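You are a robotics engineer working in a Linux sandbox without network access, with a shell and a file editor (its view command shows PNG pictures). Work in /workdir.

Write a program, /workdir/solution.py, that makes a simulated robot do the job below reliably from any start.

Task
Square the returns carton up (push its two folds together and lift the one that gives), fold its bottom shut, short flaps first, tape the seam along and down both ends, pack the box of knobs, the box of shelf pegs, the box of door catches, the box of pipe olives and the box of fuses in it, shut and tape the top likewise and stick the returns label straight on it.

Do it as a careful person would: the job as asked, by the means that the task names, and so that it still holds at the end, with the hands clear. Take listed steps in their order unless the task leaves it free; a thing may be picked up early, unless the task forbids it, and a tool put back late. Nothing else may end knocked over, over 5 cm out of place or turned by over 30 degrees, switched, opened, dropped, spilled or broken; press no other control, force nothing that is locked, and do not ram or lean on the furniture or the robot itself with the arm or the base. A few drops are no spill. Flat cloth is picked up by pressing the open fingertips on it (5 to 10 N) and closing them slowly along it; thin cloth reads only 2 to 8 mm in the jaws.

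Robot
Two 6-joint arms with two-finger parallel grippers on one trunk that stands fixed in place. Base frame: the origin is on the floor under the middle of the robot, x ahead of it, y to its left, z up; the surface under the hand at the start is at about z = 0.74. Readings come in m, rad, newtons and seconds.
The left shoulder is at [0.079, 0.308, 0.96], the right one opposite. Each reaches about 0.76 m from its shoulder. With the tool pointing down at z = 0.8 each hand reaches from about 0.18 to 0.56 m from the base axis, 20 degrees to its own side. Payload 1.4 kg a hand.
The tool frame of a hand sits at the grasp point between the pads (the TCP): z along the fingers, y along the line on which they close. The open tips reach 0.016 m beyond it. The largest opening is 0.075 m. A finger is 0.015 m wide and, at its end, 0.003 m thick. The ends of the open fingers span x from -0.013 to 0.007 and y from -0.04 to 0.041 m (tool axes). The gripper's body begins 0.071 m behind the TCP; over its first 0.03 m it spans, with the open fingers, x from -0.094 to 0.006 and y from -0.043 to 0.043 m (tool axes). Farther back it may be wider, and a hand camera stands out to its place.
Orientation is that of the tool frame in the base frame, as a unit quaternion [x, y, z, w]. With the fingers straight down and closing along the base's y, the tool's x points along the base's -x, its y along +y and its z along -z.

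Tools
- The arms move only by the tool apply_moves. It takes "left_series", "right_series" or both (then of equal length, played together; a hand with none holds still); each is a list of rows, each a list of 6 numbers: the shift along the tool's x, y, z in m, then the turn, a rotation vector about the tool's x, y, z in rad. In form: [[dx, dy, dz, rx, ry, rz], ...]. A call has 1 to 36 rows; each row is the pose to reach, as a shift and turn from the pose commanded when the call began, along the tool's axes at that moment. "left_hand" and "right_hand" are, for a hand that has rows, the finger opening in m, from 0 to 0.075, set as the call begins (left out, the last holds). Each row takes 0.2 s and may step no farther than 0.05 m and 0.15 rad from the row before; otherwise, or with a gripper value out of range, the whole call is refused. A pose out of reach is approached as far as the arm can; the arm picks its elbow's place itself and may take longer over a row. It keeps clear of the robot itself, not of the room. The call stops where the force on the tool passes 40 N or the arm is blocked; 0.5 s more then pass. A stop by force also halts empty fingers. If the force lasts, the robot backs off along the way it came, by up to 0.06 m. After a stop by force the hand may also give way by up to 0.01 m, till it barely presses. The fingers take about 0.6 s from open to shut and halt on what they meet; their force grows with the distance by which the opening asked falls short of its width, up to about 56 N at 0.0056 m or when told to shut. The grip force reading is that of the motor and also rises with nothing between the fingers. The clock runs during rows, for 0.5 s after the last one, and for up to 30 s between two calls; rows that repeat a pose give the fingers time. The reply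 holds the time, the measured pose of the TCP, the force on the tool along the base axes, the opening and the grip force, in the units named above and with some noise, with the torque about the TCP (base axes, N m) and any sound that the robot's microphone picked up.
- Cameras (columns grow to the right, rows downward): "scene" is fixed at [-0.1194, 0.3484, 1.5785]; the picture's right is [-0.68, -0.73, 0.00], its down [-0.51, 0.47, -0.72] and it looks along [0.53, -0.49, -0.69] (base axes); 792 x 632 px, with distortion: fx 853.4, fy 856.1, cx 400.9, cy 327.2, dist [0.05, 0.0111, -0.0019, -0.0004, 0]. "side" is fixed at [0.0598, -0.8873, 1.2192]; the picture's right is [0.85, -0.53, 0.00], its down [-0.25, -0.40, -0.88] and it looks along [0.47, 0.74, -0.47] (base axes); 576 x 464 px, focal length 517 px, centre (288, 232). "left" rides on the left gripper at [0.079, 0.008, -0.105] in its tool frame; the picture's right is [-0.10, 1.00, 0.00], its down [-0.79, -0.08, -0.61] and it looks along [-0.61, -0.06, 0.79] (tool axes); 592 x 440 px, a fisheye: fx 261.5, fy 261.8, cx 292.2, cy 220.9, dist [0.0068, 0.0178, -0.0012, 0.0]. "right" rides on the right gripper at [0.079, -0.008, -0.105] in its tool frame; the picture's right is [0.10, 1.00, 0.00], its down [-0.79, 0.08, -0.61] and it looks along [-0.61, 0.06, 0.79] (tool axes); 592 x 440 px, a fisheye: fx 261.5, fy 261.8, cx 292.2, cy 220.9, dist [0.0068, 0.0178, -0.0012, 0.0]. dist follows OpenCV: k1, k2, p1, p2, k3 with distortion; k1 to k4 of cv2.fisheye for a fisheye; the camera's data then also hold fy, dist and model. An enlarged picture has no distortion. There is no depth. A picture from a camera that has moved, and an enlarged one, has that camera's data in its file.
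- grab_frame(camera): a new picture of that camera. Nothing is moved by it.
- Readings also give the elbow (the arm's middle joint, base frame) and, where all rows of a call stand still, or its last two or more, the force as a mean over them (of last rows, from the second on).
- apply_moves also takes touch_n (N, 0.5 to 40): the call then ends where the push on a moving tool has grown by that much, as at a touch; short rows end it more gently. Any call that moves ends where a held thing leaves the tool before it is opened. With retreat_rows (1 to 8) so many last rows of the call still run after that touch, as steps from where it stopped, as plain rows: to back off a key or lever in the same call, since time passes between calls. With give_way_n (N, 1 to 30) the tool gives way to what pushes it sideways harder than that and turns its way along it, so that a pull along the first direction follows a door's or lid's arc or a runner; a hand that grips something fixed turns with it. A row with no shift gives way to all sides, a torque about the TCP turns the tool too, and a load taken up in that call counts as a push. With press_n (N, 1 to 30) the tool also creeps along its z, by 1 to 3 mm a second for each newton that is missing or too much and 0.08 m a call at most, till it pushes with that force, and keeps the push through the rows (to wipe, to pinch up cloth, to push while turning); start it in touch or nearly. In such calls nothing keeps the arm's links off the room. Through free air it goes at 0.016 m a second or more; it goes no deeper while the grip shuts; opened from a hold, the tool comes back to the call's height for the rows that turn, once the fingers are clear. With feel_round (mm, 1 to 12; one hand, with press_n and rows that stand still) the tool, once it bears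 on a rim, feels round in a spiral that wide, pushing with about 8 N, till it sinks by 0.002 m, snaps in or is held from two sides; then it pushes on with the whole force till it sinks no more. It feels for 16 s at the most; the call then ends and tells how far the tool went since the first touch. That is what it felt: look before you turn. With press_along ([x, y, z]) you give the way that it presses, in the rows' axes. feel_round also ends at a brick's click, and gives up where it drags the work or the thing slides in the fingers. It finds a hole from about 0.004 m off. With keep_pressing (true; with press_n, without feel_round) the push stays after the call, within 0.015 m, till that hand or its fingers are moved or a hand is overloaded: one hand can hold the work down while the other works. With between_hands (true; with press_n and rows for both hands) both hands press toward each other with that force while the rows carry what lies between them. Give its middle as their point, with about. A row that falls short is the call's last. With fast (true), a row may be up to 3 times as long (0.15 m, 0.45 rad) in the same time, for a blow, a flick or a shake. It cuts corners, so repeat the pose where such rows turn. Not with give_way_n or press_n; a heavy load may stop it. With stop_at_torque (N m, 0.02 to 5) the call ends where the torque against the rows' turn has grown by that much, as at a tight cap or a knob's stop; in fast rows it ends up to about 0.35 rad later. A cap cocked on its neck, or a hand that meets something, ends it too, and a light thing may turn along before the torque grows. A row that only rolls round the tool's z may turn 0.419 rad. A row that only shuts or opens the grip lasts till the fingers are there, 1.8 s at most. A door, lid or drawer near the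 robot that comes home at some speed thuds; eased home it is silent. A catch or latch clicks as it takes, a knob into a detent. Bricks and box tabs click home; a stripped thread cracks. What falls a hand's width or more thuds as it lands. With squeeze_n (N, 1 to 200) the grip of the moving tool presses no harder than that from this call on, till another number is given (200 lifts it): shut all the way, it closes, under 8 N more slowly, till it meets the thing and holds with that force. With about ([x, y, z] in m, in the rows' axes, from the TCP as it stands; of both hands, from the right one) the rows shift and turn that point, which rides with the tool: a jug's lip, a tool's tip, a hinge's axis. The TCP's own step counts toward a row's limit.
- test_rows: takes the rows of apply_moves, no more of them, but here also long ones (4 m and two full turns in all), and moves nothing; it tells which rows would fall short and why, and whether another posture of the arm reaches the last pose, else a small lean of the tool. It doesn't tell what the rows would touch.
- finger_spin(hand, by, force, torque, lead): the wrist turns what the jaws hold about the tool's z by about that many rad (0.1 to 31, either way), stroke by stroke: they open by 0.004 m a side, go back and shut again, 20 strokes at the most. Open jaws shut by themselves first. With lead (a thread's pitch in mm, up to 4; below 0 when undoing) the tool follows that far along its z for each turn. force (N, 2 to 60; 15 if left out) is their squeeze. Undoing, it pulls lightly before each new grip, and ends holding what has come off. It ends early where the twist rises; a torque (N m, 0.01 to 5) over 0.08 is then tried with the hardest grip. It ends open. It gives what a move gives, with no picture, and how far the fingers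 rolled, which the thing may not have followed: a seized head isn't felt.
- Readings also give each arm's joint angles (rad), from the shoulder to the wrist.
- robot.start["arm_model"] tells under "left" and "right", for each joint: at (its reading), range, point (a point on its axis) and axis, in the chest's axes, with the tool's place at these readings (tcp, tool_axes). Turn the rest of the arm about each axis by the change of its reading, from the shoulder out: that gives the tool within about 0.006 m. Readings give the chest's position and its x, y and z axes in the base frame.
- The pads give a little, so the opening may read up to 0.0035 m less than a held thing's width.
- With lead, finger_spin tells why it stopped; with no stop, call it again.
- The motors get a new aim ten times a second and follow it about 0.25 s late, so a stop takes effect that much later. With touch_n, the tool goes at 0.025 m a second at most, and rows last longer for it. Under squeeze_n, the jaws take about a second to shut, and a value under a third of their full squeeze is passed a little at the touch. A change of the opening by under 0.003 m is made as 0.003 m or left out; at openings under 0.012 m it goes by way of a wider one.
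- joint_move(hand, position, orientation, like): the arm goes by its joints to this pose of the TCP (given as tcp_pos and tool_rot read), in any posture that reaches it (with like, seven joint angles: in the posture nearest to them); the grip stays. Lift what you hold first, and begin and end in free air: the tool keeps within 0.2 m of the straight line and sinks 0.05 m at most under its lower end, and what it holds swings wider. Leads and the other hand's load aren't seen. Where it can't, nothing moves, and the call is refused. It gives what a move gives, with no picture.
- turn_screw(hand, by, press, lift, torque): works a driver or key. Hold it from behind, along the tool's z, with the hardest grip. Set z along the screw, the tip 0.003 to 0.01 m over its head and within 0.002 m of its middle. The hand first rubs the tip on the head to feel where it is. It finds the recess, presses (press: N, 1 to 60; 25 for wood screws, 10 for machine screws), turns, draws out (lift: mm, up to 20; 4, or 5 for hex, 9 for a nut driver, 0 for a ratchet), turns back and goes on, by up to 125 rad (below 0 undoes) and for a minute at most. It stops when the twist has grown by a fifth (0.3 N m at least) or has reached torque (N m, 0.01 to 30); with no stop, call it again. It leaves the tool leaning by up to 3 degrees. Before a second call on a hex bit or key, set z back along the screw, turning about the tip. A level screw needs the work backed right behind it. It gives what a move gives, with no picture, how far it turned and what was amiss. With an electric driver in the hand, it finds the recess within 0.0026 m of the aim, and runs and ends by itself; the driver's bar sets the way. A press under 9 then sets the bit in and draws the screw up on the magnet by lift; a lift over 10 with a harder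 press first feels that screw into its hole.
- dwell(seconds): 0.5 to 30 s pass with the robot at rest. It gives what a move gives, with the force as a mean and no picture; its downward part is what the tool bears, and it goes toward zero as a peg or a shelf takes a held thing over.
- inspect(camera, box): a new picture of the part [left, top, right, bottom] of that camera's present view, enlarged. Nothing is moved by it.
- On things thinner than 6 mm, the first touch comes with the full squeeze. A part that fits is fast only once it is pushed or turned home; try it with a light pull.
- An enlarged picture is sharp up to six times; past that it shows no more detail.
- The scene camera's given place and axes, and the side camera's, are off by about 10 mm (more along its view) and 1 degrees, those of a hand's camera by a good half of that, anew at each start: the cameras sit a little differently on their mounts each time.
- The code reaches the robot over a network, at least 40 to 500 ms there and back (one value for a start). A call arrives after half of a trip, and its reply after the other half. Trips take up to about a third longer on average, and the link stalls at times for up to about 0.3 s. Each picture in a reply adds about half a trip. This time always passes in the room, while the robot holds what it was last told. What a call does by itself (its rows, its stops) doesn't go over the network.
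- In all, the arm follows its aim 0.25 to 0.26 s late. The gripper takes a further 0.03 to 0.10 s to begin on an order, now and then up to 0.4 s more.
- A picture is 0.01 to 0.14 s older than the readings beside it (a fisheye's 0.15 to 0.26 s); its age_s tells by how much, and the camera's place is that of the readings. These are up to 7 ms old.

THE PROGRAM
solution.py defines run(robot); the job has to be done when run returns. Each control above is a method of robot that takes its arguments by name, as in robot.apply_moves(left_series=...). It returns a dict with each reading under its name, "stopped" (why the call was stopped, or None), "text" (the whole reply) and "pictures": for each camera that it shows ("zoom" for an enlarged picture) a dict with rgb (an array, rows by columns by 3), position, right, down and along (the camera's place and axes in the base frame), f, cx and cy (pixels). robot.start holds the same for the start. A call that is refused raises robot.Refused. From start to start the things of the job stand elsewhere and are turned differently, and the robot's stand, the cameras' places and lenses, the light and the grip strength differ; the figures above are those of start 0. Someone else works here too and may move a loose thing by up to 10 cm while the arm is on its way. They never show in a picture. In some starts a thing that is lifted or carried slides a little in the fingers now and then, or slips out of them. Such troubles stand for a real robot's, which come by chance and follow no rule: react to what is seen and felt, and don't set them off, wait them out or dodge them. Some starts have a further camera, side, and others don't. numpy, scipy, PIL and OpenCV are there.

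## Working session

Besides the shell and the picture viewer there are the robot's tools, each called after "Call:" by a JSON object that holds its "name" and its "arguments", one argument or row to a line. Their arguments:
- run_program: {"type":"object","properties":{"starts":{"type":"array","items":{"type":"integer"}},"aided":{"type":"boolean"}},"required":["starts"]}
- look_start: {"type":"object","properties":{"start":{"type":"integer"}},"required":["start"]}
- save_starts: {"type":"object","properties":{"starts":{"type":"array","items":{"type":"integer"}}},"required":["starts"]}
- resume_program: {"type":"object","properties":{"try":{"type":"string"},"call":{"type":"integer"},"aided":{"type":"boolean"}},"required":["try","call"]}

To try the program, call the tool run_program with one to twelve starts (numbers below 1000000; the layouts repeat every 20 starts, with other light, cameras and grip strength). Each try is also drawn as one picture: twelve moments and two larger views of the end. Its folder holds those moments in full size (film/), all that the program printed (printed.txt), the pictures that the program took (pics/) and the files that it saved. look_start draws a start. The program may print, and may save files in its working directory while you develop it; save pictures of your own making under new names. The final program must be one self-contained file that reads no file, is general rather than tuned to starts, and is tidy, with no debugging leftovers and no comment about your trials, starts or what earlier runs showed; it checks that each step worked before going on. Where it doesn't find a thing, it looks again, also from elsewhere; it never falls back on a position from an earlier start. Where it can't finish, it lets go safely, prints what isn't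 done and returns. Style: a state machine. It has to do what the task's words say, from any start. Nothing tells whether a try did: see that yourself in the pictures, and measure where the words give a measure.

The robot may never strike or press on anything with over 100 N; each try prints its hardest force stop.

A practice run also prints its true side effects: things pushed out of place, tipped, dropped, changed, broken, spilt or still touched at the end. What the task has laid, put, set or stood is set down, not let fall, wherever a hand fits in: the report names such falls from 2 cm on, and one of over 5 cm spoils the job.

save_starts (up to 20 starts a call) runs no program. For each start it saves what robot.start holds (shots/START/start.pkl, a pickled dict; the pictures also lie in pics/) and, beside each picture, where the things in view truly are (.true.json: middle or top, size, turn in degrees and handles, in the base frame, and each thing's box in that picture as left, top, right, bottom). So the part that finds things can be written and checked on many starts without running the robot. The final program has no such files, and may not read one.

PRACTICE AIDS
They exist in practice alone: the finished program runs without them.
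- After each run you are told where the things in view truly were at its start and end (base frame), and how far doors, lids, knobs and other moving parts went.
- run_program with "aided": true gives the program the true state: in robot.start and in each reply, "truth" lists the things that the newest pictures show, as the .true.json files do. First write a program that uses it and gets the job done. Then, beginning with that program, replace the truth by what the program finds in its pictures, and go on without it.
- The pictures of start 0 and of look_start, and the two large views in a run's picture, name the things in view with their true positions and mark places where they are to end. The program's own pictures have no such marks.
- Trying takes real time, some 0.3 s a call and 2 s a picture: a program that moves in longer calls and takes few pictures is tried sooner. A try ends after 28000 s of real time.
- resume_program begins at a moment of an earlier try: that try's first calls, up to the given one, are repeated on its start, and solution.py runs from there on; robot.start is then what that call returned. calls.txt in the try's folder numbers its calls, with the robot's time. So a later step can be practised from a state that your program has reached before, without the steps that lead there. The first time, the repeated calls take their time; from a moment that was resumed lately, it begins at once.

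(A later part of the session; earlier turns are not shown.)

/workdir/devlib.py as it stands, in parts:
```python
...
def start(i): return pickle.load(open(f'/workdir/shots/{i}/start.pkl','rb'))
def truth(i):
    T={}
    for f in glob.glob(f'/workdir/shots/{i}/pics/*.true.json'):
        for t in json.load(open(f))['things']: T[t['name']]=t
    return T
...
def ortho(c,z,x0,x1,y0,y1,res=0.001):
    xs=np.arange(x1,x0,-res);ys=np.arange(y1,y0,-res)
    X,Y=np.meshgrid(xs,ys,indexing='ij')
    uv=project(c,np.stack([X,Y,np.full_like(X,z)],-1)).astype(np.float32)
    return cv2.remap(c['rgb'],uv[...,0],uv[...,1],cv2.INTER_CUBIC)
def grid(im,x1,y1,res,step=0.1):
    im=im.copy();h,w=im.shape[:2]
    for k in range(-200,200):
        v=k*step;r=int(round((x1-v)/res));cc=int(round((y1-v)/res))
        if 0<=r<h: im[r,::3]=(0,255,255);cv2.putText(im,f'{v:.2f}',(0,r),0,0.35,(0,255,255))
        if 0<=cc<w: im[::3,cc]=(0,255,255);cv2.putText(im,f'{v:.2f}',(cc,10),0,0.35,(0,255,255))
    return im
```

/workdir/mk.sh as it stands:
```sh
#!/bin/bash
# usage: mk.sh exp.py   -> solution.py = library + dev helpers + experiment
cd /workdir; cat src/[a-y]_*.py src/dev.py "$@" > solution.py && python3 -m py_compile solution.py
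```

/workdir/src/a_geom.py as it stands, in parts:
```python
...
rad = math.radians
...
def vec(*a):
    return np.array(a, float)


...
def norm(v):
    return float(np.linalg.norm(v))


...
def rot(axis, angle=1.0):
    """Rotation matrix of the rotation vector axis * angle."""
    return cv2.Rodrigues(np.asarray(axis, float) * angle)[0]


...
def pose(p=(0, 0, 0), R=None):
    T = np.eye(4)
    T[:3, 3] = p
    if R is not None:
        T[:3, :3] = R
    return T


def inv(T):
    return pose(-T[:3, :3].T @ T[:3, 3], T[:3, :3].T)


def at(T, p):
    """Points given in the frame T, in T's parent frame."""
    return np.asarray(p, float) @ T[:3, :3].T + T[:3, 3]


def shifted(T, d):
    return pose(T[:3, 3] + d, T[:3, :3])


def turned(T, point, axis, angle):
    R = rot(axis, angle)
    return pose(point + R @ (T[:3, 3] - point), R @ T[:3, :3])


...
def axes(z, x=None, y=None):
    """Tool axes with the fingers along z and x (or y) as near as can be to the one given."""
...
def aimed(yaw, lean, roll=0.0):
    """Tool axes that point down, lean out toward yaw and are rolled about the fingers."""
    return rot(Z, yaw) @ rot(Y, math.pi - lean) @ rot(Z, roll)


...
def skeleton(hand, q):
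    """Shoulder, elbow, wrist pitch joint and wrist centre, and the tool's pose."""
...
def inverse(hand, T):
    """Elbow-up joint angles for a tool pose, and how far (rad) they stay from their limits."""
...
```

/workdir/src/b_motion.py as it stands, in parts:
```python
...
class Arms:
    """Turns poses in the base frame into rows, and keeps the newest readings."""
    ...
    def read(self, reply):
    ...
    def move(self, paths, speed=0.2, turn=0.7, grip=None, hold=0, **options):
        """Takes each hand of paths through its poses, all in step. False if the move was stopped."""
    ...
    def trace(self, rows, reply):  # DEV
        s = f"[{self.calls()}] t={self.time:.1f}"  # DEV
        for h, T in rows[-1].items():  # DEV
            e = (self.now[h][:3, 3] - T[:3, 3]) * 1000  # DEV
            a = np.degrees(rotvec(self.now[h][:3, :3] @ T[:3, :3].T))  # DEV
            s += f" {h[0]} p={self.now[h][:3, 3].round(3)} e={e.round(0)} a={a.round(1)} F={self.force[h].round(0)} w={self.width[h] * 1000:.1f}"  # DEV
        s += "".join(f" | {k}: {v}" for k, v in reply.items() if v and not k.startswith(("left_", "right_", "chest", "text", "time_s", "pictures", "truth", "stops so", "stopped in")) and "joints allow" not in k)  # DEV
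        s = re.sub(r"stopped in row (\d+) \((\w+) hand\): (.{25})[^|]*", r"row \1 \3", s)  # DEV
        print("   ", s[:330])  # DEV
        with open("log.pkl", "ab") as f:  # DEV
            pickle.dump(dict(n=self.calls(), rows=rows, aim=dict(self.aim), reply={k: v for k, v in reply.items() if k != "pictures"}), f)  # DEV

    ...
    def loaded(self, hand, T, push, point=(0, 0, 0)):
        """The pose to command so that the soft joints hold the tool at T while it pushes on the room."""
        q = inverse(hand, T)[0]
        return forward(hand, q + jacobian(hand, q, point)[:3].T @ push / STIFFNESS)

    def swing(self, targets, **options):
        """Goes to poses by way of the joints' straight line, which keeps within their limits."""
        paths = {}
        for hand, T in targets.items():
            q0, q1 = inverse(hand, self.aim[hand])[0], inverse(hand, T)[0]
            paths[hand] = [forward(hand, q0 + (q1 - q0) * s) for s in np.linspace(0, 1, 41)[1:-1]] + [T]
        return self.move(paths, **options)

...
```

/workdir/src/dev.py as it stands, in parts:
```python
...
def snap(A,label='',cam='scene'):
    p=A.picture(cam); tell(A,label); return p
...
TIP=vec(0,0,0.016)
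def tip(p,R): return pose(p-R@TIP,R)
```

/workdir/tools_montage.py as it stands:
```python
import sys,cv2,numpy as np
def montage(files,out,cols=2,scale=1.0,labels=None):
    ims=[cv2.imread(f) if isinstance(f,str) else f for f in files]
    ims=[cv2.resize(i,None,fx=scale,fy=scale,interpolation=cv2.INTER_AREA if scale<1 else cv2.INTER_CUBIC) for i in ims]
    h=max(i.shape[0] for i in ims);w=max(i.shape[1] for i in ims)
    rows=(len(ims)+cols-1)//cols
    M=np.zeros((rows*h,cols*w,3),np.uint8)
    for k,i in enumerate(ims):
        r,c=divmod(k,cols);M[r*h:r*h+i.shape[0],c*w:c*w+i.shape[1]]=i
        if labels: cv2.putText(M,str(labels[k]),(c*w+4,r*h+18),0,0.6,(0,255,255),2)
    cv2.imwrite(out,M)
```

View /workdir/start0/pics/000_scene.png

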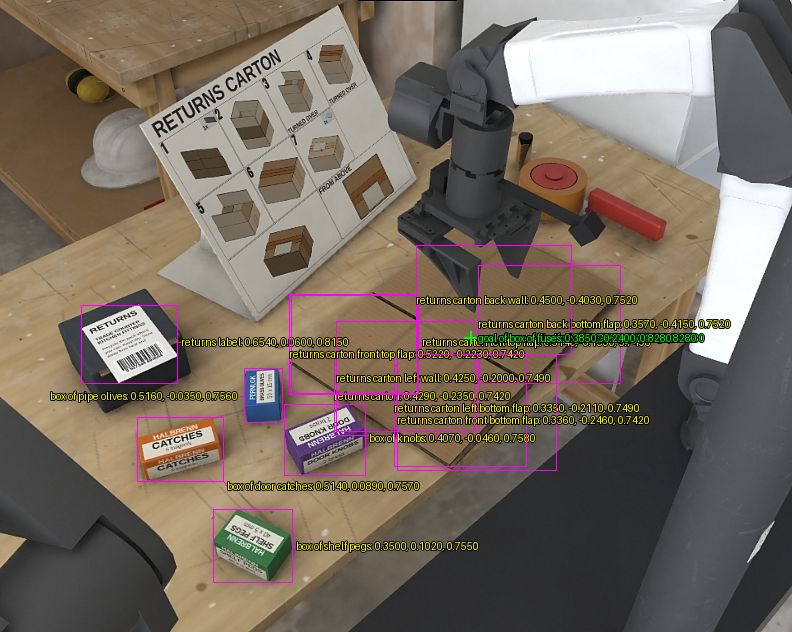

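```bash
cd /workdir; cat devlib.py m.py; cat exp/e3.py exp/e4.py; ls exp runs; python3 -c "
from devlib import *
for k,v in truth(5).items(): print(v)
"
```

```text
import numpy as np, cv2, pickle, json, glob, os
from tools_montage import montage
def load_pic(path):
    c=json.load(open(path[:-4]+'.json')); c={k:(np.array(v) if isinstance(v,list) else v) for k,v in c.items()}
    c['rgb']=cv2.imread(path)[:,:,::-1].copy(); return c
def start(i): return pickle.load(open(f'/workdir/shots/{i}/start.pkl','rb'))
def truth(i):
    T={}
    for f in glob.glob(f'/workdir/shots/{i}/pics/*.true.json'):
        for t in json.load(open(f))['things']: T[t['name']]=t
    return T
def project(c,P):
    P=np.asarray(P,float); d=P-c['position']
    x=d@c['right'];y=d@c['down'];z=d@c['along']
    m=c.get('model');k=c.get('dist')
    if m=='fisheye':
        r=np.hypot(x,y)+1e-12;t=np.arctan2(r,z);t2=t*t
        td=t*(1+t2*(k[0]+t2*(k[1]+t2*(k[2]+t2*k[3]))));a=x/r*td;b=y/r*td
    else:
        z=np.maximum(z,1e-3);a=x/z;b=y/z
        if m=='radial':
            r2=a*a+b*b;s=1+r2*(k[0]+r2*(k[1]+r2*k[4]))
            a,b=a*s+2*k[2]*a*b+k[3]*(r2+2*a*a),b*s+k[2]*(r2+2*b*b)+2*k[3]*a*b
    return np.stack([c['cx']+c['f']*a,c['cy']+c.get('fy',c['f'])*b],-1)
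def ortho(c,z,x0,x1,y0,y1,res=0.001):
    xs=np.arange(x1,x0,-res);ys=np.arange(y1,y0,-res)
    X,Y=np.meshgrid(xs,ys,indexing='ij')
    uv=project(c,np.stack([X,Y,np.full_like(X,z)],-1)).astype(np.float32)
    return cv2.remap(c['rgb'],uv[...,0],uv[...,1],cv2.INTER_CUBIC)
def grid(im,x1,y1,res,step=0.1):
    im=im.copy();h,w=im.shape[:2]
    for k in range(-200,200):
        v=k*step;r=int(round((x1-v)/res));cc=int(round((y1-v)/res))
        if 0<=r<h: im[r,::3]=(0,255,255);cv2.putText(im,f'{v:.2f}',(0,r),0,0.35,(0,255,255))
        if 0<=cc<w: im[::3,cc]=(0,255,255);cv2.putText(im,f'{v:.2f}',(cc,10),0,0.35,(0,255,255))
    return im
#!/usr/bin/env python3
# m.py [-r run] [-s scale] [-c cols] picnumbers... -> tmp/a.png
import sys,glob,argparse
sys.path.insert(0,'/workdir')
from tools_montage import *
ap=argparse.ArgumentParser();ap.add_argument('-r',default=None);ap.add_argument('-s',type=float,default=0.6);ap.add_argument('-c',type=int,default=3);ap.add_argument('-o',default='a');ap.add_argument('-k',default='');ap.add_argument('-l',type=int,default=0);ap.add_argument('n',nargs='*')
a=ap.parse_args()
run=sorted(glob.glob(f'/workdir/runs/{a.r or ""}*'))[-1]
fs=sorted(glob.glob(run+'/pics/*.png'),key=lambda f:int(f.split('/')[-1].split('_')[0]))
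if a.n: fs=[f for n in a.n for f in fs if int(f.split('/')[-1].split('_')[0])==int(n)]
else: fs=[f for f in fs if not f.split('/')[-1].startswith('000')]
fs=[f for f in fs if a.k in f.split('/')[-1]]
if a.l: fs=fs[-a.l:]
montage(fs,f'/workdir/tmp/{a.o}.png',a.c,a.s,[f.split('/')[-1][:-4] for f in fs]);print(run,len(fs))
def run(robot):
    A=Arms(robot)
    T={t['name']:t for t in robot.start['truth']}
    c=T['returns carton']; u=heading(rad(c['yaw'])); v=np.cross(Z,u); o=vec(*c['centre'][:2],0.74)
    TIP=vec(0,0,0.016)
    def tip(p,R): return pose(p-R@TIP,R)
    k=rad(-2)
    Rr=axes(-u*math.sin(k)+v*0.1-Z*math.cos(k),x=-v)
    k=rad(30)
    Rl=axes(u*math.sin(k)+v*0.2-Z*math.cos(k),x=-v)
    pl=o-0.135*u; pr=o+0.305*u
    A.swing({'left':tip(pl+0.12*Z,Rl),'right':tip(pr+0.12*Z,Rr)},grip={'left':0,'right':0})
    A.move({'left':tip(pl+0.02*Z,Rl),'right':tip(pr+0.02*Z,Rr)})
    zl,zr=0.007,0.004
    A.move({'left':A.loaded('left',tip(pl+zl*Z,Rl),-3*Z,TIP),'right':tip(pr-0.005*Z,Rr)},speed=0.05)
    def go(F,h):
        L=tip(o-0.120*u+Z*zl,Rl); R=tip(o+0.293*u+Z*(zr+h),Rr)
        A.move({'left':A.loaded('left',L,u*F-Z*3,TIP),'right':A.loaded('right',R,-u*F,TIP)},speed=0.05,turn=0.2,hold=2)
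        print(F,h,[ (at(A.now[h],TIP)-o).round(4) for h in HANDS])
        zoom_at(A,'right' if 0 else 'scene',o+0.1*u,0.5,f'F {F} h {h}')
        return A.truth.get('returns carton right wall',{}).get('now',0)>10 or A.truth.get('returns carton back wall',{}).get('now',180)<170
    for F,h in [(3,0),(10,0),(10,0.02),(15,0.02),(15,0.04),(18,0.04)]:
        if go(F,h): break
    snap(A,'end','side');snap(A,'end','left');snap(A,'end','right')
def run(robot):
    A=resume(robot,'007',12,1)
    u=heading(rad(-90)); v=np.cross(Z,u); o=vec(0.422,-0.184,0.74)
    k=rad(30)
    Rl=axes(u*math.sin(k)+v*0.2-Z*math.cos(k),x=-v)
    Rl2=axes(u*math.sin(rad(50))+v*0.2-Z*math.cos(rad(50)),x=-v)
    D=o+0.12*u+Z*0.0036
    def poses(a):
        C=D+0.17*(u*math.cos(rad(a))+Z*math.sin(rad(a)))
        F=np.interp(a,[14,30,60],[12,6,3]); k=rad(np.interp(a,[14,60,110],[-2,12,35]))
        Rr=axes(-u*math.sin(k)+v*0.1-Z*math.cos(k),x=-v)
        d=unit(o-0.12*u-C)
        R=tip(C+0.005*u+Rr[:,2]*0.012,Rr)
        L=tip(o-0.131*u+Z*0.007,between(pose(R=Rl),pose(R=Rl2),np.interp(a,[14,70],[0,1]))[:3,:3])
        return A.loaded('left',L,u*F*0.7-Z*3,TIP),A.loaded('right',R,d*F,TIP)
    last=14
    for a in [30,60,90,110]:
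        P=[poses(b) for b in range(last+2,a+1,2)];last=a
        A.move({'left':[p[0] for p in P],'right':[p[1] for p in P]},speed=0.06)
        snap(A,f'arc {a}','side')
    A.move({'right':shifted(A.aim['right'],0.07*u+0.02*Z)},speed=0.05)
    snap(A,'back 7cm','side')
    A.move({'right':shifted(A.aim['right'],0.05*u+0.05*Z)},speed=0.05)
    snap(A,'released','side')
    A.robot.dwell(seconds=3)
    snap(A,'later')
exp:
e1.py
e2.py
e3.py
e4.py
e5.py
e6.py
e7.py

runs:
002_start3
003_start3
004_start5
005_start5
006_start5
007_start5
008_start5
009_start5
010_start5
011_start5
{'name': 'returns carton', 'centre': [0.425, -0.195, 0.742], 'size': [0.24, 0.101, 0.004], 'yaw': -90.0, 'tilt': 0, 'foot_top_z': [0.74, 0.743], 'box': [78, 204, 102, 240]}
{'name': 'box of knobs', 'centre': [0.269, 0.078, 0.758], 'size': [0.085, 0.045, 0.036], 'yaw': -95.0, 'tilt': 0, 'foot_top_z': [0.74, 0.776], 'box': [68, 127, 125, 170]}
{'name': 'returns carton inside', 'top': [0.38, -0.195, 0.828], 'size': [0.228, 0.158], 'yaw': -90.0}
{'name': 'box of shelf pegs', 'centre': [0.381, 0.075, 0.755], 'size': [0.07, 0.045, 0.03], 'yaw': -163.0, 'tilt': 0, 'foot_top_z': [0.74, 0.77], 'box': [101, 176, 144, 221]}
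{'name': 'box of door catches', 'centre': [0.388, 0.18, 0.757], 'size': [0.09, 0.04, 0.034], 'yaw': 10.0, 'tilt': 0, 'foot_top_z': [0.74, 0.774], 'box': [140, 163, 191, 221]}
{'name': 'box of pipe olives', 'centre': [0.635, -0.014, 0.756], 'size': [0.06, 0.042, 0.032], 'yaw': 130.0, 'tilt': 0, 'foot_top_z': [0.74, 0.772], 'box': [138, 282, 148, 295]}
{'name': 'box of fuses', 'centre': [0.55, -0.007, 0.754], 'size': [0.065, 0.04, 0.028], 'yaw': 2.0, 'tilt': 0, 'foot_top_z': [0.74, 0.768], 'box': [119, 248, 140, 277]}
{'name': 'returns label', 'centre': [0.53, 0.105, 0.815], 'size': [0.076, 0.114, 0.0], 'yaw': -90.0, 'tilt': 0, 'foot_top_z': [0.814, 0.816], 'box': [129, 252, 169, 286]}
{'name': 'returns carton left bottom flap', 'centre': [0.335, -0.16, 0.749], 'handles': [[0.3, -0.187, 0.75]], 'moves': 'turns', 'axis': [0.0, -1.0, 0.03], 'pivot': [0.378, -0.16, 0.749], 'now': 0.0, 'shut_open': [90.0, 0.0], 'box': [24, 173, 80, 220]}
{'name': 'returns carton front bottom flap', 'centre': [0.331, -0.195, 0.742], 'handles': [[0.296, -0.156, 0.742]], 'moves': 'turns', 'axis': [0.0, 1.0, 0.0], 'pivot': [0.374, -0.195, 0.742], 'now': 0.0, 'shut_open': [90.0, 0.0], 'box': [15, 171, 80, 217]}
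{'name': 'returns carton left wall', 'centre': [0.425, -0.16, 0.749], 'moves': 'turns', 'axis': [-1.0, 0.0, 0.0], 'pivot': [0.425, -0.245, 0.75], 'now': 2.0, 'shut_open': [90.0, 0.0], 'box': [43, 207, 101, 250]}
{'name': 'returns carton back bottom flap', 'centre': [0.331, -0.365, 0.752], 'handles': [[0.296, -0.404, 0.752]], 'moves': 'turns', 'axis': [0.0, -1.0, 0.0], 'pivot': [0.374, -0.365, 0.752], 'now': 0.0, 'shut_open': [90.0, 0.0], 'box': [-7, 190, 42, 232]}
{'name': 'returns carton right bottom flap', 'centre': [0.335, -0.4, 0.745], 'handles': [[0.3, -0.373, 0.744]], 'moves': 'turns', 'axis': [0.0, 1.0, -0.03], 'pivot': [0.378, -0.4, 0.745], 'now': -0.0, 'shut_open': [90.0, 0.0]}
{'name': 'returns carton back wall', 'centre': [0.425, -0.365, 0.752], 'moves': 'turns', 'axis': [-1.0, 0.0, 0.0], 'pivot': [0.425, -0.485, 0.75], 'now': 178.0, 'shut_open': [90.0, 0.0], 'box': [8, 218, 64, 259]}
{'name': 'returns carton left top flap', 'centre': [0.515, -0.16, 0.749], 'handles': [[0.55, -0.16, 0.749]], 'moves': 'turns', 'axis': [0.0, 1.0, -0.03], 'pivot': [0.472, -0.16, 0.749], 'now': 0.0, 'shut_open': [90.0, 0.0], 'box': [63, 238, 119, 273]}
{'name': 'returns carton front top flap', 'centre': [0.519, -0.195, 0.742], 'handles': [[0.554, -0.195, 0.742]], 'moves': 'turns', 'axis': [0.0, -1.0, 0.0], 'pivot': [0.476, -0.195, 0.742], 'now': 0.0, 'shut_open': [90.0, 0.0], 'box': [64, 238, 120, 265]}
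```

```bash
cd /workdir; ls runs/011*/pics runs/010*/pics | grep png | tr '\n' ' '; cat exp/e7.py; ls tmp; python3 -c "
from devlib import *
for i in range(20):
    T=truth(i); g=T.get('red tape gun'); c=T.get('returns carton'); print(i, c and (c['centre'][:2],c['yaw']), g)
"
```

```text
044_side.png 047_side.png 050_side.png 052_side.png 000_left.png 000_right.png 000_scene.png 000_side.png 002_right.png 005_zoom.png 006_zoom.png 007_zoom.png 008_zoom.png def run(robot):
    A=Arms(robot)
    A.swing({'right':pose([0.50,-0.66,0.86],aimed(rad(-35),rad(25)))})
    snap(A,'','right'); print(A.truth.get('red tape gun'))
    A.swing({'right':pose([0.35,-0.2,0.95],aimed(0,0))})
    zoom_at(A,'scene',[0.45,-0.616,0.77],0.3); print(A.truth.get('red tape gun'))
    zoom_at(A,'side',[0.45,-0.616,0.77],0.25)
    zoom_at(A,'side',[0.55,-0.62,0.77],0.1)
    zoom_at(A,'scene',[0.55,-0.62,0.77],0.12)
a.png
b.png
c.png
0 ([0.429, -0.235], -83.0) None
1 ([0.477, -0.344], -82.0) None
2 ([0.492, -0.187], -71.0) None
3 ([0.408, -0.199], -70.0) None
4 ([0.368, -0.279], -73.0) None
5 ([0.425, -0.195], -90.0) None
6 ([0.461, -0.215], -65.0) None
7 ([0.409, -0.207], -64.0) None
8 ([0.531, -0.146], -89.0) None
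9 ([0.443, -0.173], -94.0) None
10 ([0.425, -0.195], -90.0) None
11 ([0.412, -0.087], -71.0) None
12 ([0.483, -0.29], -94.0) None
13 ([0.362, -0.171], -79.0) None
14 ([0.525, -0.245], -90.0) None
15 ([0.379, -0.229], -85.0) None
16 ([0.515, -0.216], -103.0) None
17 ([0.447, -0.21], -112.0) None
18 ([0.525, -0.195], -90.0) None
19 ([0.519, -0.197], -108.0) None
```

```bash
cd /workdir; ./m.py -r 011 -s 0.66 -c 3 2 5 6 7 8
```

```text
/workdir/runs/011_start5 5
```

View /workdir/tmp/a.png

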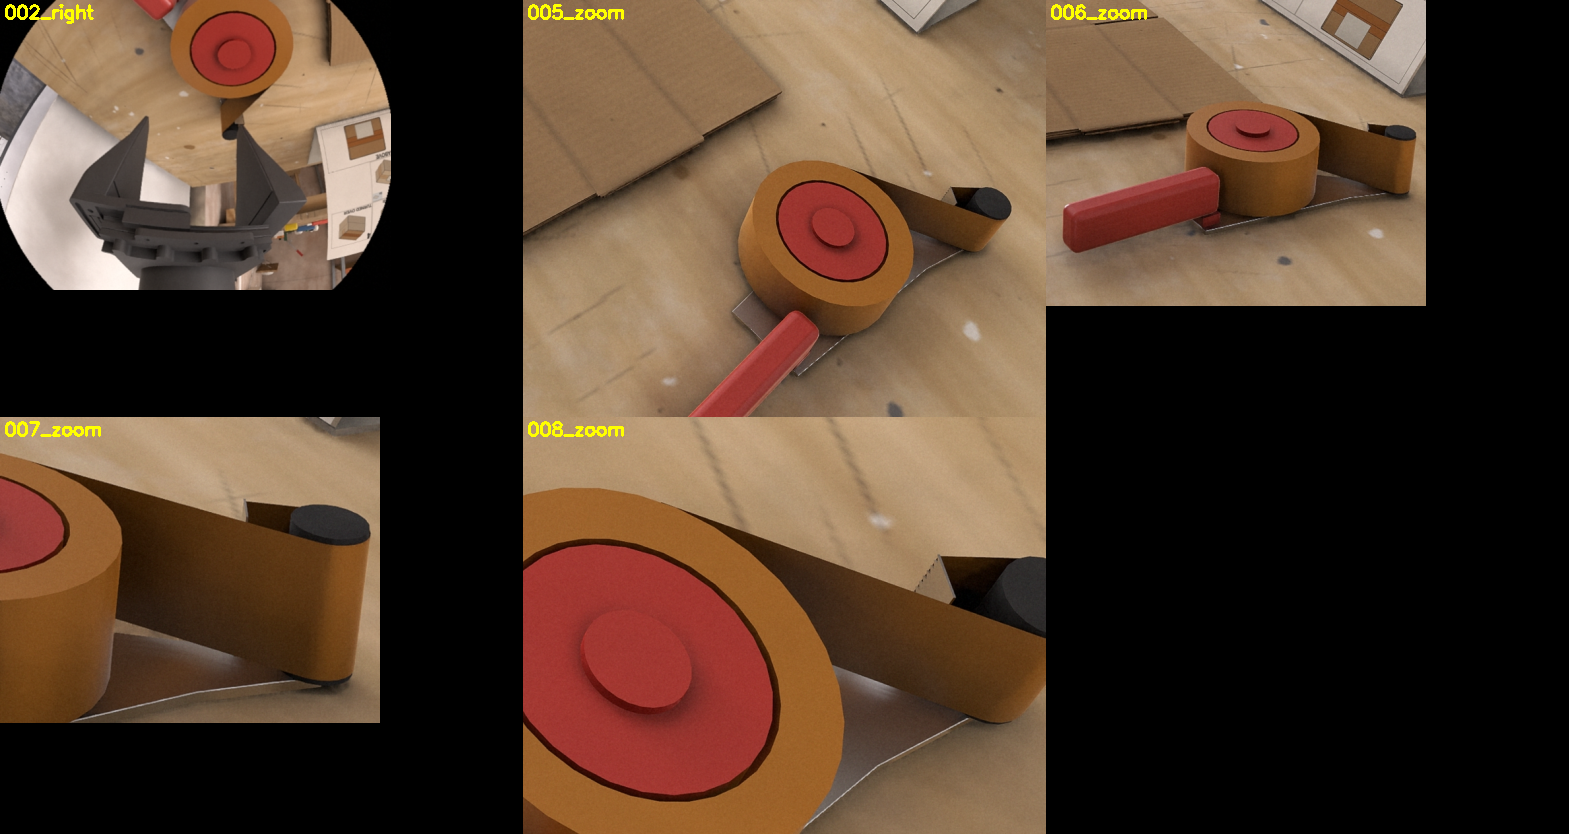

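```bash
cd /workdir; cat > tmp/g.py <<'E'
import sys; sys.path.insert(0,'/workdir')
from devlib import *
ims=[]
for i in range(20):
    s=start(i);best=None
    for k,c in s['pictures'].items():
        im=ortho(c,0.785,0.15,0.8,-0.88,-0.38,0.002)
        f=im.astype(float);red=((f[...,0]>1.9*f[...,1])&(f[...,0]>90)).sum()
        if best is None or red>best[0]: best=(red,im,k)
    im=grid(best[1],0.8,-0.38,0.002);cv2.putText(im,f'{i} {best[2]}',(60,320),0,0.6,(255,255,0),2);ims.append(im)
ims+=[np.zeros_like(ims[0])]
cv2.imwrite('/workdir/tmp/a.png',cv2.resize(np.vstack([np.hstack(ims[r*7:r*7+7]) for r in range(3)]),None,fx=0.85,fy=0.85,interpolation=cv2.INTER_AREA)[:,:,::-1])
E
python3 tmp/g.py
```

```text
(no output)
```

View /workdir/tmp/a.png

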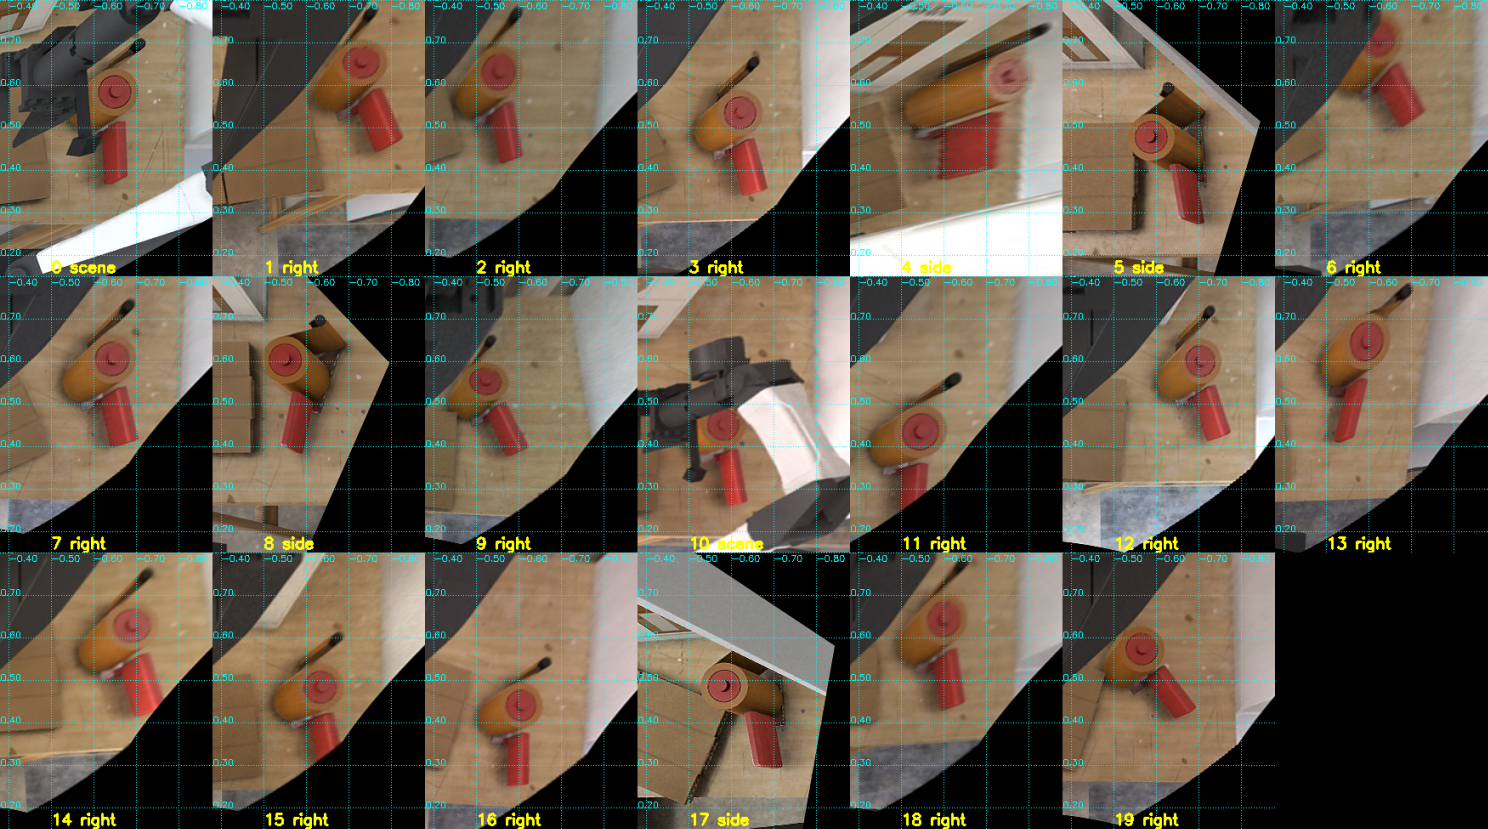

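```bash
cd /workdir
cat > lib.py <<'E'
import glob
for _f in sorted(glob.glob('/workdir/src/[a-y]_*.py')): exec(compile(open(_f).read(),_f,'exec'))
E
cat > tmp/coll.py <<'E'
import sys; sys.path.insert(0,'/workdir')
from lib import *
def hand_balls(w):
    B=[(-0.044,0,-0.166,0.036),(-0.044,0,-0.13,0.034),(-0.044,0,-0.085,0.046),(0.085,0,-0.115,0.022),(0.04,0,-0.11,0.012),(0.015,0,-0.105,0.012)]
    for s in(-1,1):
        B+=[(-0.003,s*(w/2+0.002),0.008,0.008),(-0.012,s*(w/2+0.006),-0.015,0.014),(-0.012,s*(w/2+0.01),-0.045,0.018),(-0.05,s*(w/2+0.01),-0.055,0.022),(-0.044,s*0.035,-0.08,0.025)]
    return np.array(B)
def arm_balls(hand,q,w=0.02):
    (s,e,wr,c),T=skeleton(hand,q)
    H=hand_balls(w);P=at(T,H[:,:3])
    j5=T[:3,:3]@rot(Z,-q[5])[:,0]
    L=[(*(s+(e-s)*t),0.042) for t in np.linspace(0,1,6)]+[(*(e+(wr-e)*t),0.038) for t in np.linspace(0.2,1,5)]
    W=[(*(c-j5*0.062),0.036),(*((wr+c)/2-j5*0.03),0.035)]
    return np.vstack([L,W,np.column_stack([P,H[:,3]])])   # 0-5 upper, 6-10 fore, 11-12 wrist, 13.. hand
GUNB=np.array([(0,0,-0.015,0.015),(0,0,0.015,0.015),(-0.011,0.02,0,0.02),(-0.05,0.02,0,0.03)]+[(-0.106+0.03*math.cos(a),0.059+0.03*math.sin(a),0,0.032) for a in np.linspace(0,6.28,7)[:-1]]+[(e,0.0335,0,0.018) for e in(-0.18,-0.21,-0.24,-0.28)])
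def gun_balls(G): return np.column_stack([at(G,GUNB[:,:3]),GUNB[:,3]])
def clear(A,B): return (np.linalg.norm(A[:,None,:3]-B[None,:,:3],axis=2)-A[:,None,3]-B[None,:,3]).min()
def boxclear(A,T,half):
    p=np.abs(at(inv(T),A[:,:3]))-half
    return (np.linalg.norm(np.maximum(p,0),axis=1)+np.minimum(p.max(1),0)-A[:,3]).min()
PLAT=(pose((0.03,0,0.6)),vec(0.12,0.45,0.29))
def selfclear(B): return min(clear(B[13:],B[:5]),clear(B[16:19],B[6:10]),boxclear(B[6:],*PLAT),(B[6:19,2]-B[6:19,3]).min()-0.74)
def gun_pose(p,d,tau):
    e1=-(d*math.cos(tau)+Z*math.sin(tau));e2=-d*math.sin(tau)+Z*math.cos(tau)
    return pose(p,np.column_stack([e1,e2,np.cross(e1,e2)]))
def grip_pose(g1,psi,cam):
    return pose((g1,0.0335,0),axes(vec(math.sin(psi),0,-math.cos(psi)),x=cam*vec(math.cos(psi),0,math.sin(psi))))
def tape_path(c,d,top):
    o=vec(c[0],c[1],top)
    return [gun_pose(o+d*a+Z*h,d,rad(t)) for a,h,t in[(-0.15,-0.045,88),(-0.132,0,80),(-0.11,0.012,70),(0,0.012,55),(0.11,0.012,45),(0.132,0,40),(0.132,-0.05,36),(0.135,-0.06,60)]]
E
cat > tmp/s1.py <<'E'
from coll import *
import itertools
top=float(sys.argv[1]);cx=float(sys.argv[2])
res=[]
for cam,psi,al in itertools.product((-1,1),(0,15,30,45,60,75,90),range(-90,271,15)):
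    d=vec(-math.cos(rad(al)),math.sin(rad(al)),0);g=grip_pose(-0.2 if psi<70 else -0.27,rad(psi),cam);best=(-9,)
    for cy in np.arange(-0.5,0.06,0.05):
        m=9;cl=9
        for G in tape_path((cx,cy),d,top):
            q,mm=inverse('right',G@g);m=min(m,mm)
            if m<0:break
            B=arm_balls('right',q);cl=min(cl,selfclear(B),boxclear(gun_balls(G),*PLAT))
        s=min(m,cl*10)
        if s>best[0]:best=(s,m,cl,cy)
    if best[0]>0.05:res.append((cam,psi,al,*np.round(best,2)))
for cam,psi in itertools.product((-1,1),(0,15,30,45,60,75,90)):
    print(cam,psi,' '.join(f"{r[2]}:{r[3]:.2f}@{r[6]:.2f}" for r in res if r[:2]==(cam,psi)))
E
cd tmp; for a in "0.85 0.42" "0.85 0.48" "0.93 0.45"; do echo == $a; python3 s1.py $a; done
```

```text
== 0.85 0.42
-1 0 
-1 15 
-1 30 
-1 45 
-1 60 
-1 75 
-1 90 
1 0 15:0.07@0.05 30:0.13@0.05 45:0.22@0.05 60:0.38@-0.05 75:0.42@-0.00 90:0.32@-0.25 105:0.33@-0.35 120:0.40@-0.45 135:0.34@-0.50 150:0.19@-0.50
1 15 60:0.24@0.05 75:0.44@-0.30 90:0.48@-0.40 105:0.57@-0.50 120:0.42@-0.50 135:0.28@-0.50
1 30 15:0.23@0.05 30:0.23@0.05 45:0.23@-0.25 60:0.26@-0.35 75:0.45@-0.40 90:0.55@-0.50 105:0.43@-0.50 120:0.33@-0.50
1 45 30:0.40@-0.00 45:0.43@-0.25 60:0.43@-0.35 75:0.45@-0.45 90:0.47@-0.50 105:0.41@-0.50
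1 60 45:0.27@-0.20 60:0.29@-0.30 75:0.25@-0.40 90:0.22@-0.45
1 75 
1 90 
== 0.85 0.48
-1 0 
-1 15 
-1 30 
-1 45 
-1 60 
-1 75 
-1 90 
1 0 15:0.09@0.05 30:0.27@0.05 45:0.41@0.05 60:0.44@0.05 75:0.54@-0.05 90:0.46@-0.25 105:0.48@-0.35 120:0.53@-0.45 135:0.47@-0.50
1 15 15:0.32@-0.00 30:0.38@-0.05 45:0.49@-0.10 60:0.60@-0.20 75:0.60@-0.30 90:0.61@-0.40 105:0.64@-0.50 120:0.46@-0.50 135:0.31@-0.50
1 30 30:0.34@-0.10 45:0.42@-0.20 60:0.58@-0.30 75:0.59@-0.40 90:0.63@-0.50 105:0.48@-0.50 120:0.36@-0.50
1 45 45:0.49@-0.15 60:0.48@-0.30 75:0.49@-0.40 90:0.46@-0.45 105:0.43@-0.50
1 60 60:0.09@-0.25 75:0.19@-0.35
1 75 
1 90 
== 0.93 0.45
-1 0 
-1 15 
-1 30 
-1 45 
-1 60 
-1 75 
-1 90 
1 0 0:0.05@-0.00 15:0.47@0.05 30:0.60@0.05 45:0.75@0.05 60:0.69@-0.05 75:0.62@-0.20 90:0.59@-0.30 105:0.61@-0.40 120:0.65@-0.50 135:0.48@-0.50 150:0.32@-0.50
1 15 15:0.25@-0.05 30:0.81@0.05 45:0.67@-0.10 60:0.60@-0.25 75:0.60@-0.35 90:0.66@-0.45 105:0.61@-0.50 120:0.44@-0.50 135:0.30@-0.50
1 30 30:0.36@-0.05 45:0.53@-0.20 60:0.50@-0.30 75:0.52@-0.40 90:0.59@-0.50 105:0.45@-0.50 120:0.34@-0.50
1 45 45:0.25@-0.10 60:0.36@-0.20 75:0.36@-0.35 90:0.31@-0.40 105:0.31@-0.50
1 60 
1 75 
1 90 
```

```bash
cd /workdir
cat > src/c_gun.py <<'E'


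# ----------------------------------------------------------------------------
# The tape gun. Its frame: origin in the roller's middle, x from the handle to the roller,
# y toward the roll, z up when it lies on its side plate.
# ----------------------------------------------------------------------------
TABLE = 0.74
GUN_HEIGHT = 0.029
ROLLER = 0.012
HANDLE_Y = 0.0335


def gun_at_work(p, way, tilt):
    """The gun with its roller at p and its handle leading along way, raised by tilt."""
    x = -(way * math.cos(tilt) + Z * math.sin(tilt))
    y = Z * math.cos(tilt) - way * math.sin(tilt)
    return pose(p, np.column_stack([x, y, np.cross(x, y)]))


def handle_grip(along, lean, side=1):
    """The tool in the gun's frame, leaning toward the roller, its camera on the roller's side or (-1) not."""
    return pose((along, HANDLE_Y, 0), axes(vec(math.sin(lean), 0, -math.cos(lean)), x=side * X))
E
cat > exp/e8.py <<'E'
def run(robot):
    A=Arms(robot)
    G0=pose(R=rot(Z,rad(10))); G0[:3,3]=vec(0.36,-0.649,0.769)-at(G0,(-0.235,0.0335,0))
    g=handle_grip(-0.205,rad(30))
    T=turned(G0@g,(G0@g)[:3,3],Z,rad(3))
    print(inverse('right',T))
    Rl=aimed(rad(-45),rad(15),rad(-45))
    A.swing({'right':shifted(T,0.08*Z),'left':tip(vec(0.47,-0.11,0.85),Rl)},grip={'left':0})
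    snap(A,'above','right')
    A.move({'right':T,'left':tip(vec(0.47,-0.11,0.76),Rl)},speed=0.1)
    A.move({'left':A.loaded('left',tip(vec(0.47,-0.11,0.748),Rl),-10*Z,TIP)},grip={'right':0},speed=0.05,hold=4)
    snap(A,'gripped','right')
    A.move({'right':shifted(T,0.12*Z)},speed=0.1,hold=3)
    snap(A,'lifted','right');print(A.truth.get('red tape gun'))
    d=vec(-math.cos(rad(60)),math.sin(rad(60)),0);p=vec(0.50,-0.44,0.765)
    def H(s,h,t): return gun_at_work(p+d*s+Z*h,d,rad(t))@g
    A.swing({'right':H(0,0.1,55)},hold=3)
    snap(A,'upright','right');print(A.truth.get('red tape gun'))
    snap(A,'upright','side');print(A.truth.get('red tape gun'))
    for h in (0.04,0.02,0.0,-0.02):
        A.move({'right':H(0,h,55)},speed=0.05,hold=3)
    snap(A,'down','right');print(A.truth.get('red tape gun'))
    for s in (0.03,0.06,0.1,0.14):
        A.move({'right':H(s,-0.02,55)},speed=0.05,hold=3)
    snap(A,'pulled','right');print(A.truth.get('red tape gun'))
    snap(A,'pulled','side');print(A.truth)
E
./mk.sh exp/e8.py && python3 mock.py 5 | grep -v "^    " | cut -c1-200
```

```text
(array([-1.05295427,  0.88015615,  1.63947618,  0.45783051, -0.49949922,  1.90369911]), 0.15530088909672046)
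!!!!!! REACH call 2 {'left': (-0.51, 2, array([-0.73,  1.3 ,  0.24,  1.34,  0.01, -0.73]))}
== above [2] carton [0.425, -0.195, 0.742] yaw -90.0 tilt 0 inside [0.38, -0.195, 0.828] | lbf=0 fbf=0 lw=2 bbf=0 rbf=-0 bw=178 ltf=0 ftf=0
!!!!!! REACH call 4 {'left': (-0.43, 0, array([-0.73,  1.33,  0.24,  1.31,  0.01, -0.73]))}
!!!!!! REACH call 5 {'left': (-0.21, 0, array([-0.73,  1.48,  0.24,  1.18,  0.01, -0.73]))}
== gripped [5] carton [0.425, -0.195, 0.742] yaw -90.0 tilt 0 inside [0.38, -0.195, 0.828] | lbf=0 fbf=0 lw=2 bbf=0 rbf=-0 bw=178 ltf=0 ftf=0
== lifted [7] carton [0.425, -0.195, 0.742] yaw -90.0 tilt 0 inside [0.38, -0.195, 0.828] | lbf=0 fbf=0 lw=2 bbf=0 rbf=-0 bw=178 ltf=0 ftf=0
None
== upright [10] carton [0.425, -0.195, 0.742] yaw -90.0 tilt 0 inside [0.38, -0.195, 0.828] | lbf=0 fbf=0 lw=2 bbf=0 rbf=-0 bw=178 ltf=0 ftf=0
None
== upright [11] carton [0.425, -0.195, 0.742] yaw -90.0 tilt 0 inside [0.38, -0.195, 0.828] | lbf=0 fbf=0 lw=2 bbf=0 rbf=-0 bw=178 ltf=0 ftf=0
None
== down [16] carton [0.425, -0.195, 0.742] yaw -90.0 tilt 0 inside [0.38, -0.195, 0.828] | lbf=0 fbf=0 lw=2 bbf=0 rbf=-0 bw=178 ltf=0 ftf=0
None
== pulled [21] carton [0.425, -0.195, 0.742] yaw -90.0 tilt 0 inside [0.38, -0.195, 0.828] | lbf=0 fbf=0 lw=2 bbf=0 rbf=-0 bw=178 ltf=0 ftf=0
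None
== pulled [22] carton [0.425, -0.195, 0.742] yaw -90.0 tilt 0 inside [0.38, -0.195, 0.828] | lbf=0 fbf=0 lw=2 bbf=0 rbf=-0 bw=178 ltf=0 ftf=0
{'returns carton': {'name': 'returns carton', 'centre': [0.425, -0.195, 0.742], 'size': [0.24, 0.101, 0.004], 'yaw': -90.0, 'tilt': 0, 'foot_top_z': [0.74, 0.743], 'box': [78, 204, 102, 240]}, 'box of
sim time 36.300000000000004 calls 23
```

```bash
cd /workdir; cat >> src/dev.py <<'E'
def variant():
    import os
    try: return int(os.getcwd().split('start')[-1].split('_')[0])//20
    except ValueError: return 0
E
sed -i 's/rad(-45),rad(15),rad(-45)/rad(-48),rad(35),rad(-80)/; s/vec(0.47,-0.11/vec(0.42,-0.10/g; s/^    A=Arms(robot)/    import os,time; print(os.getcwd(),variant(),time.time()); A=Arms(robot)/; s/print(A.truth)$/print(A.truth.keys(),time.time())/' exp/e8.py; ./mk.sh exp/e8.py && python3 mock.py 5 | grep REACH
```

```text
(no output)
```

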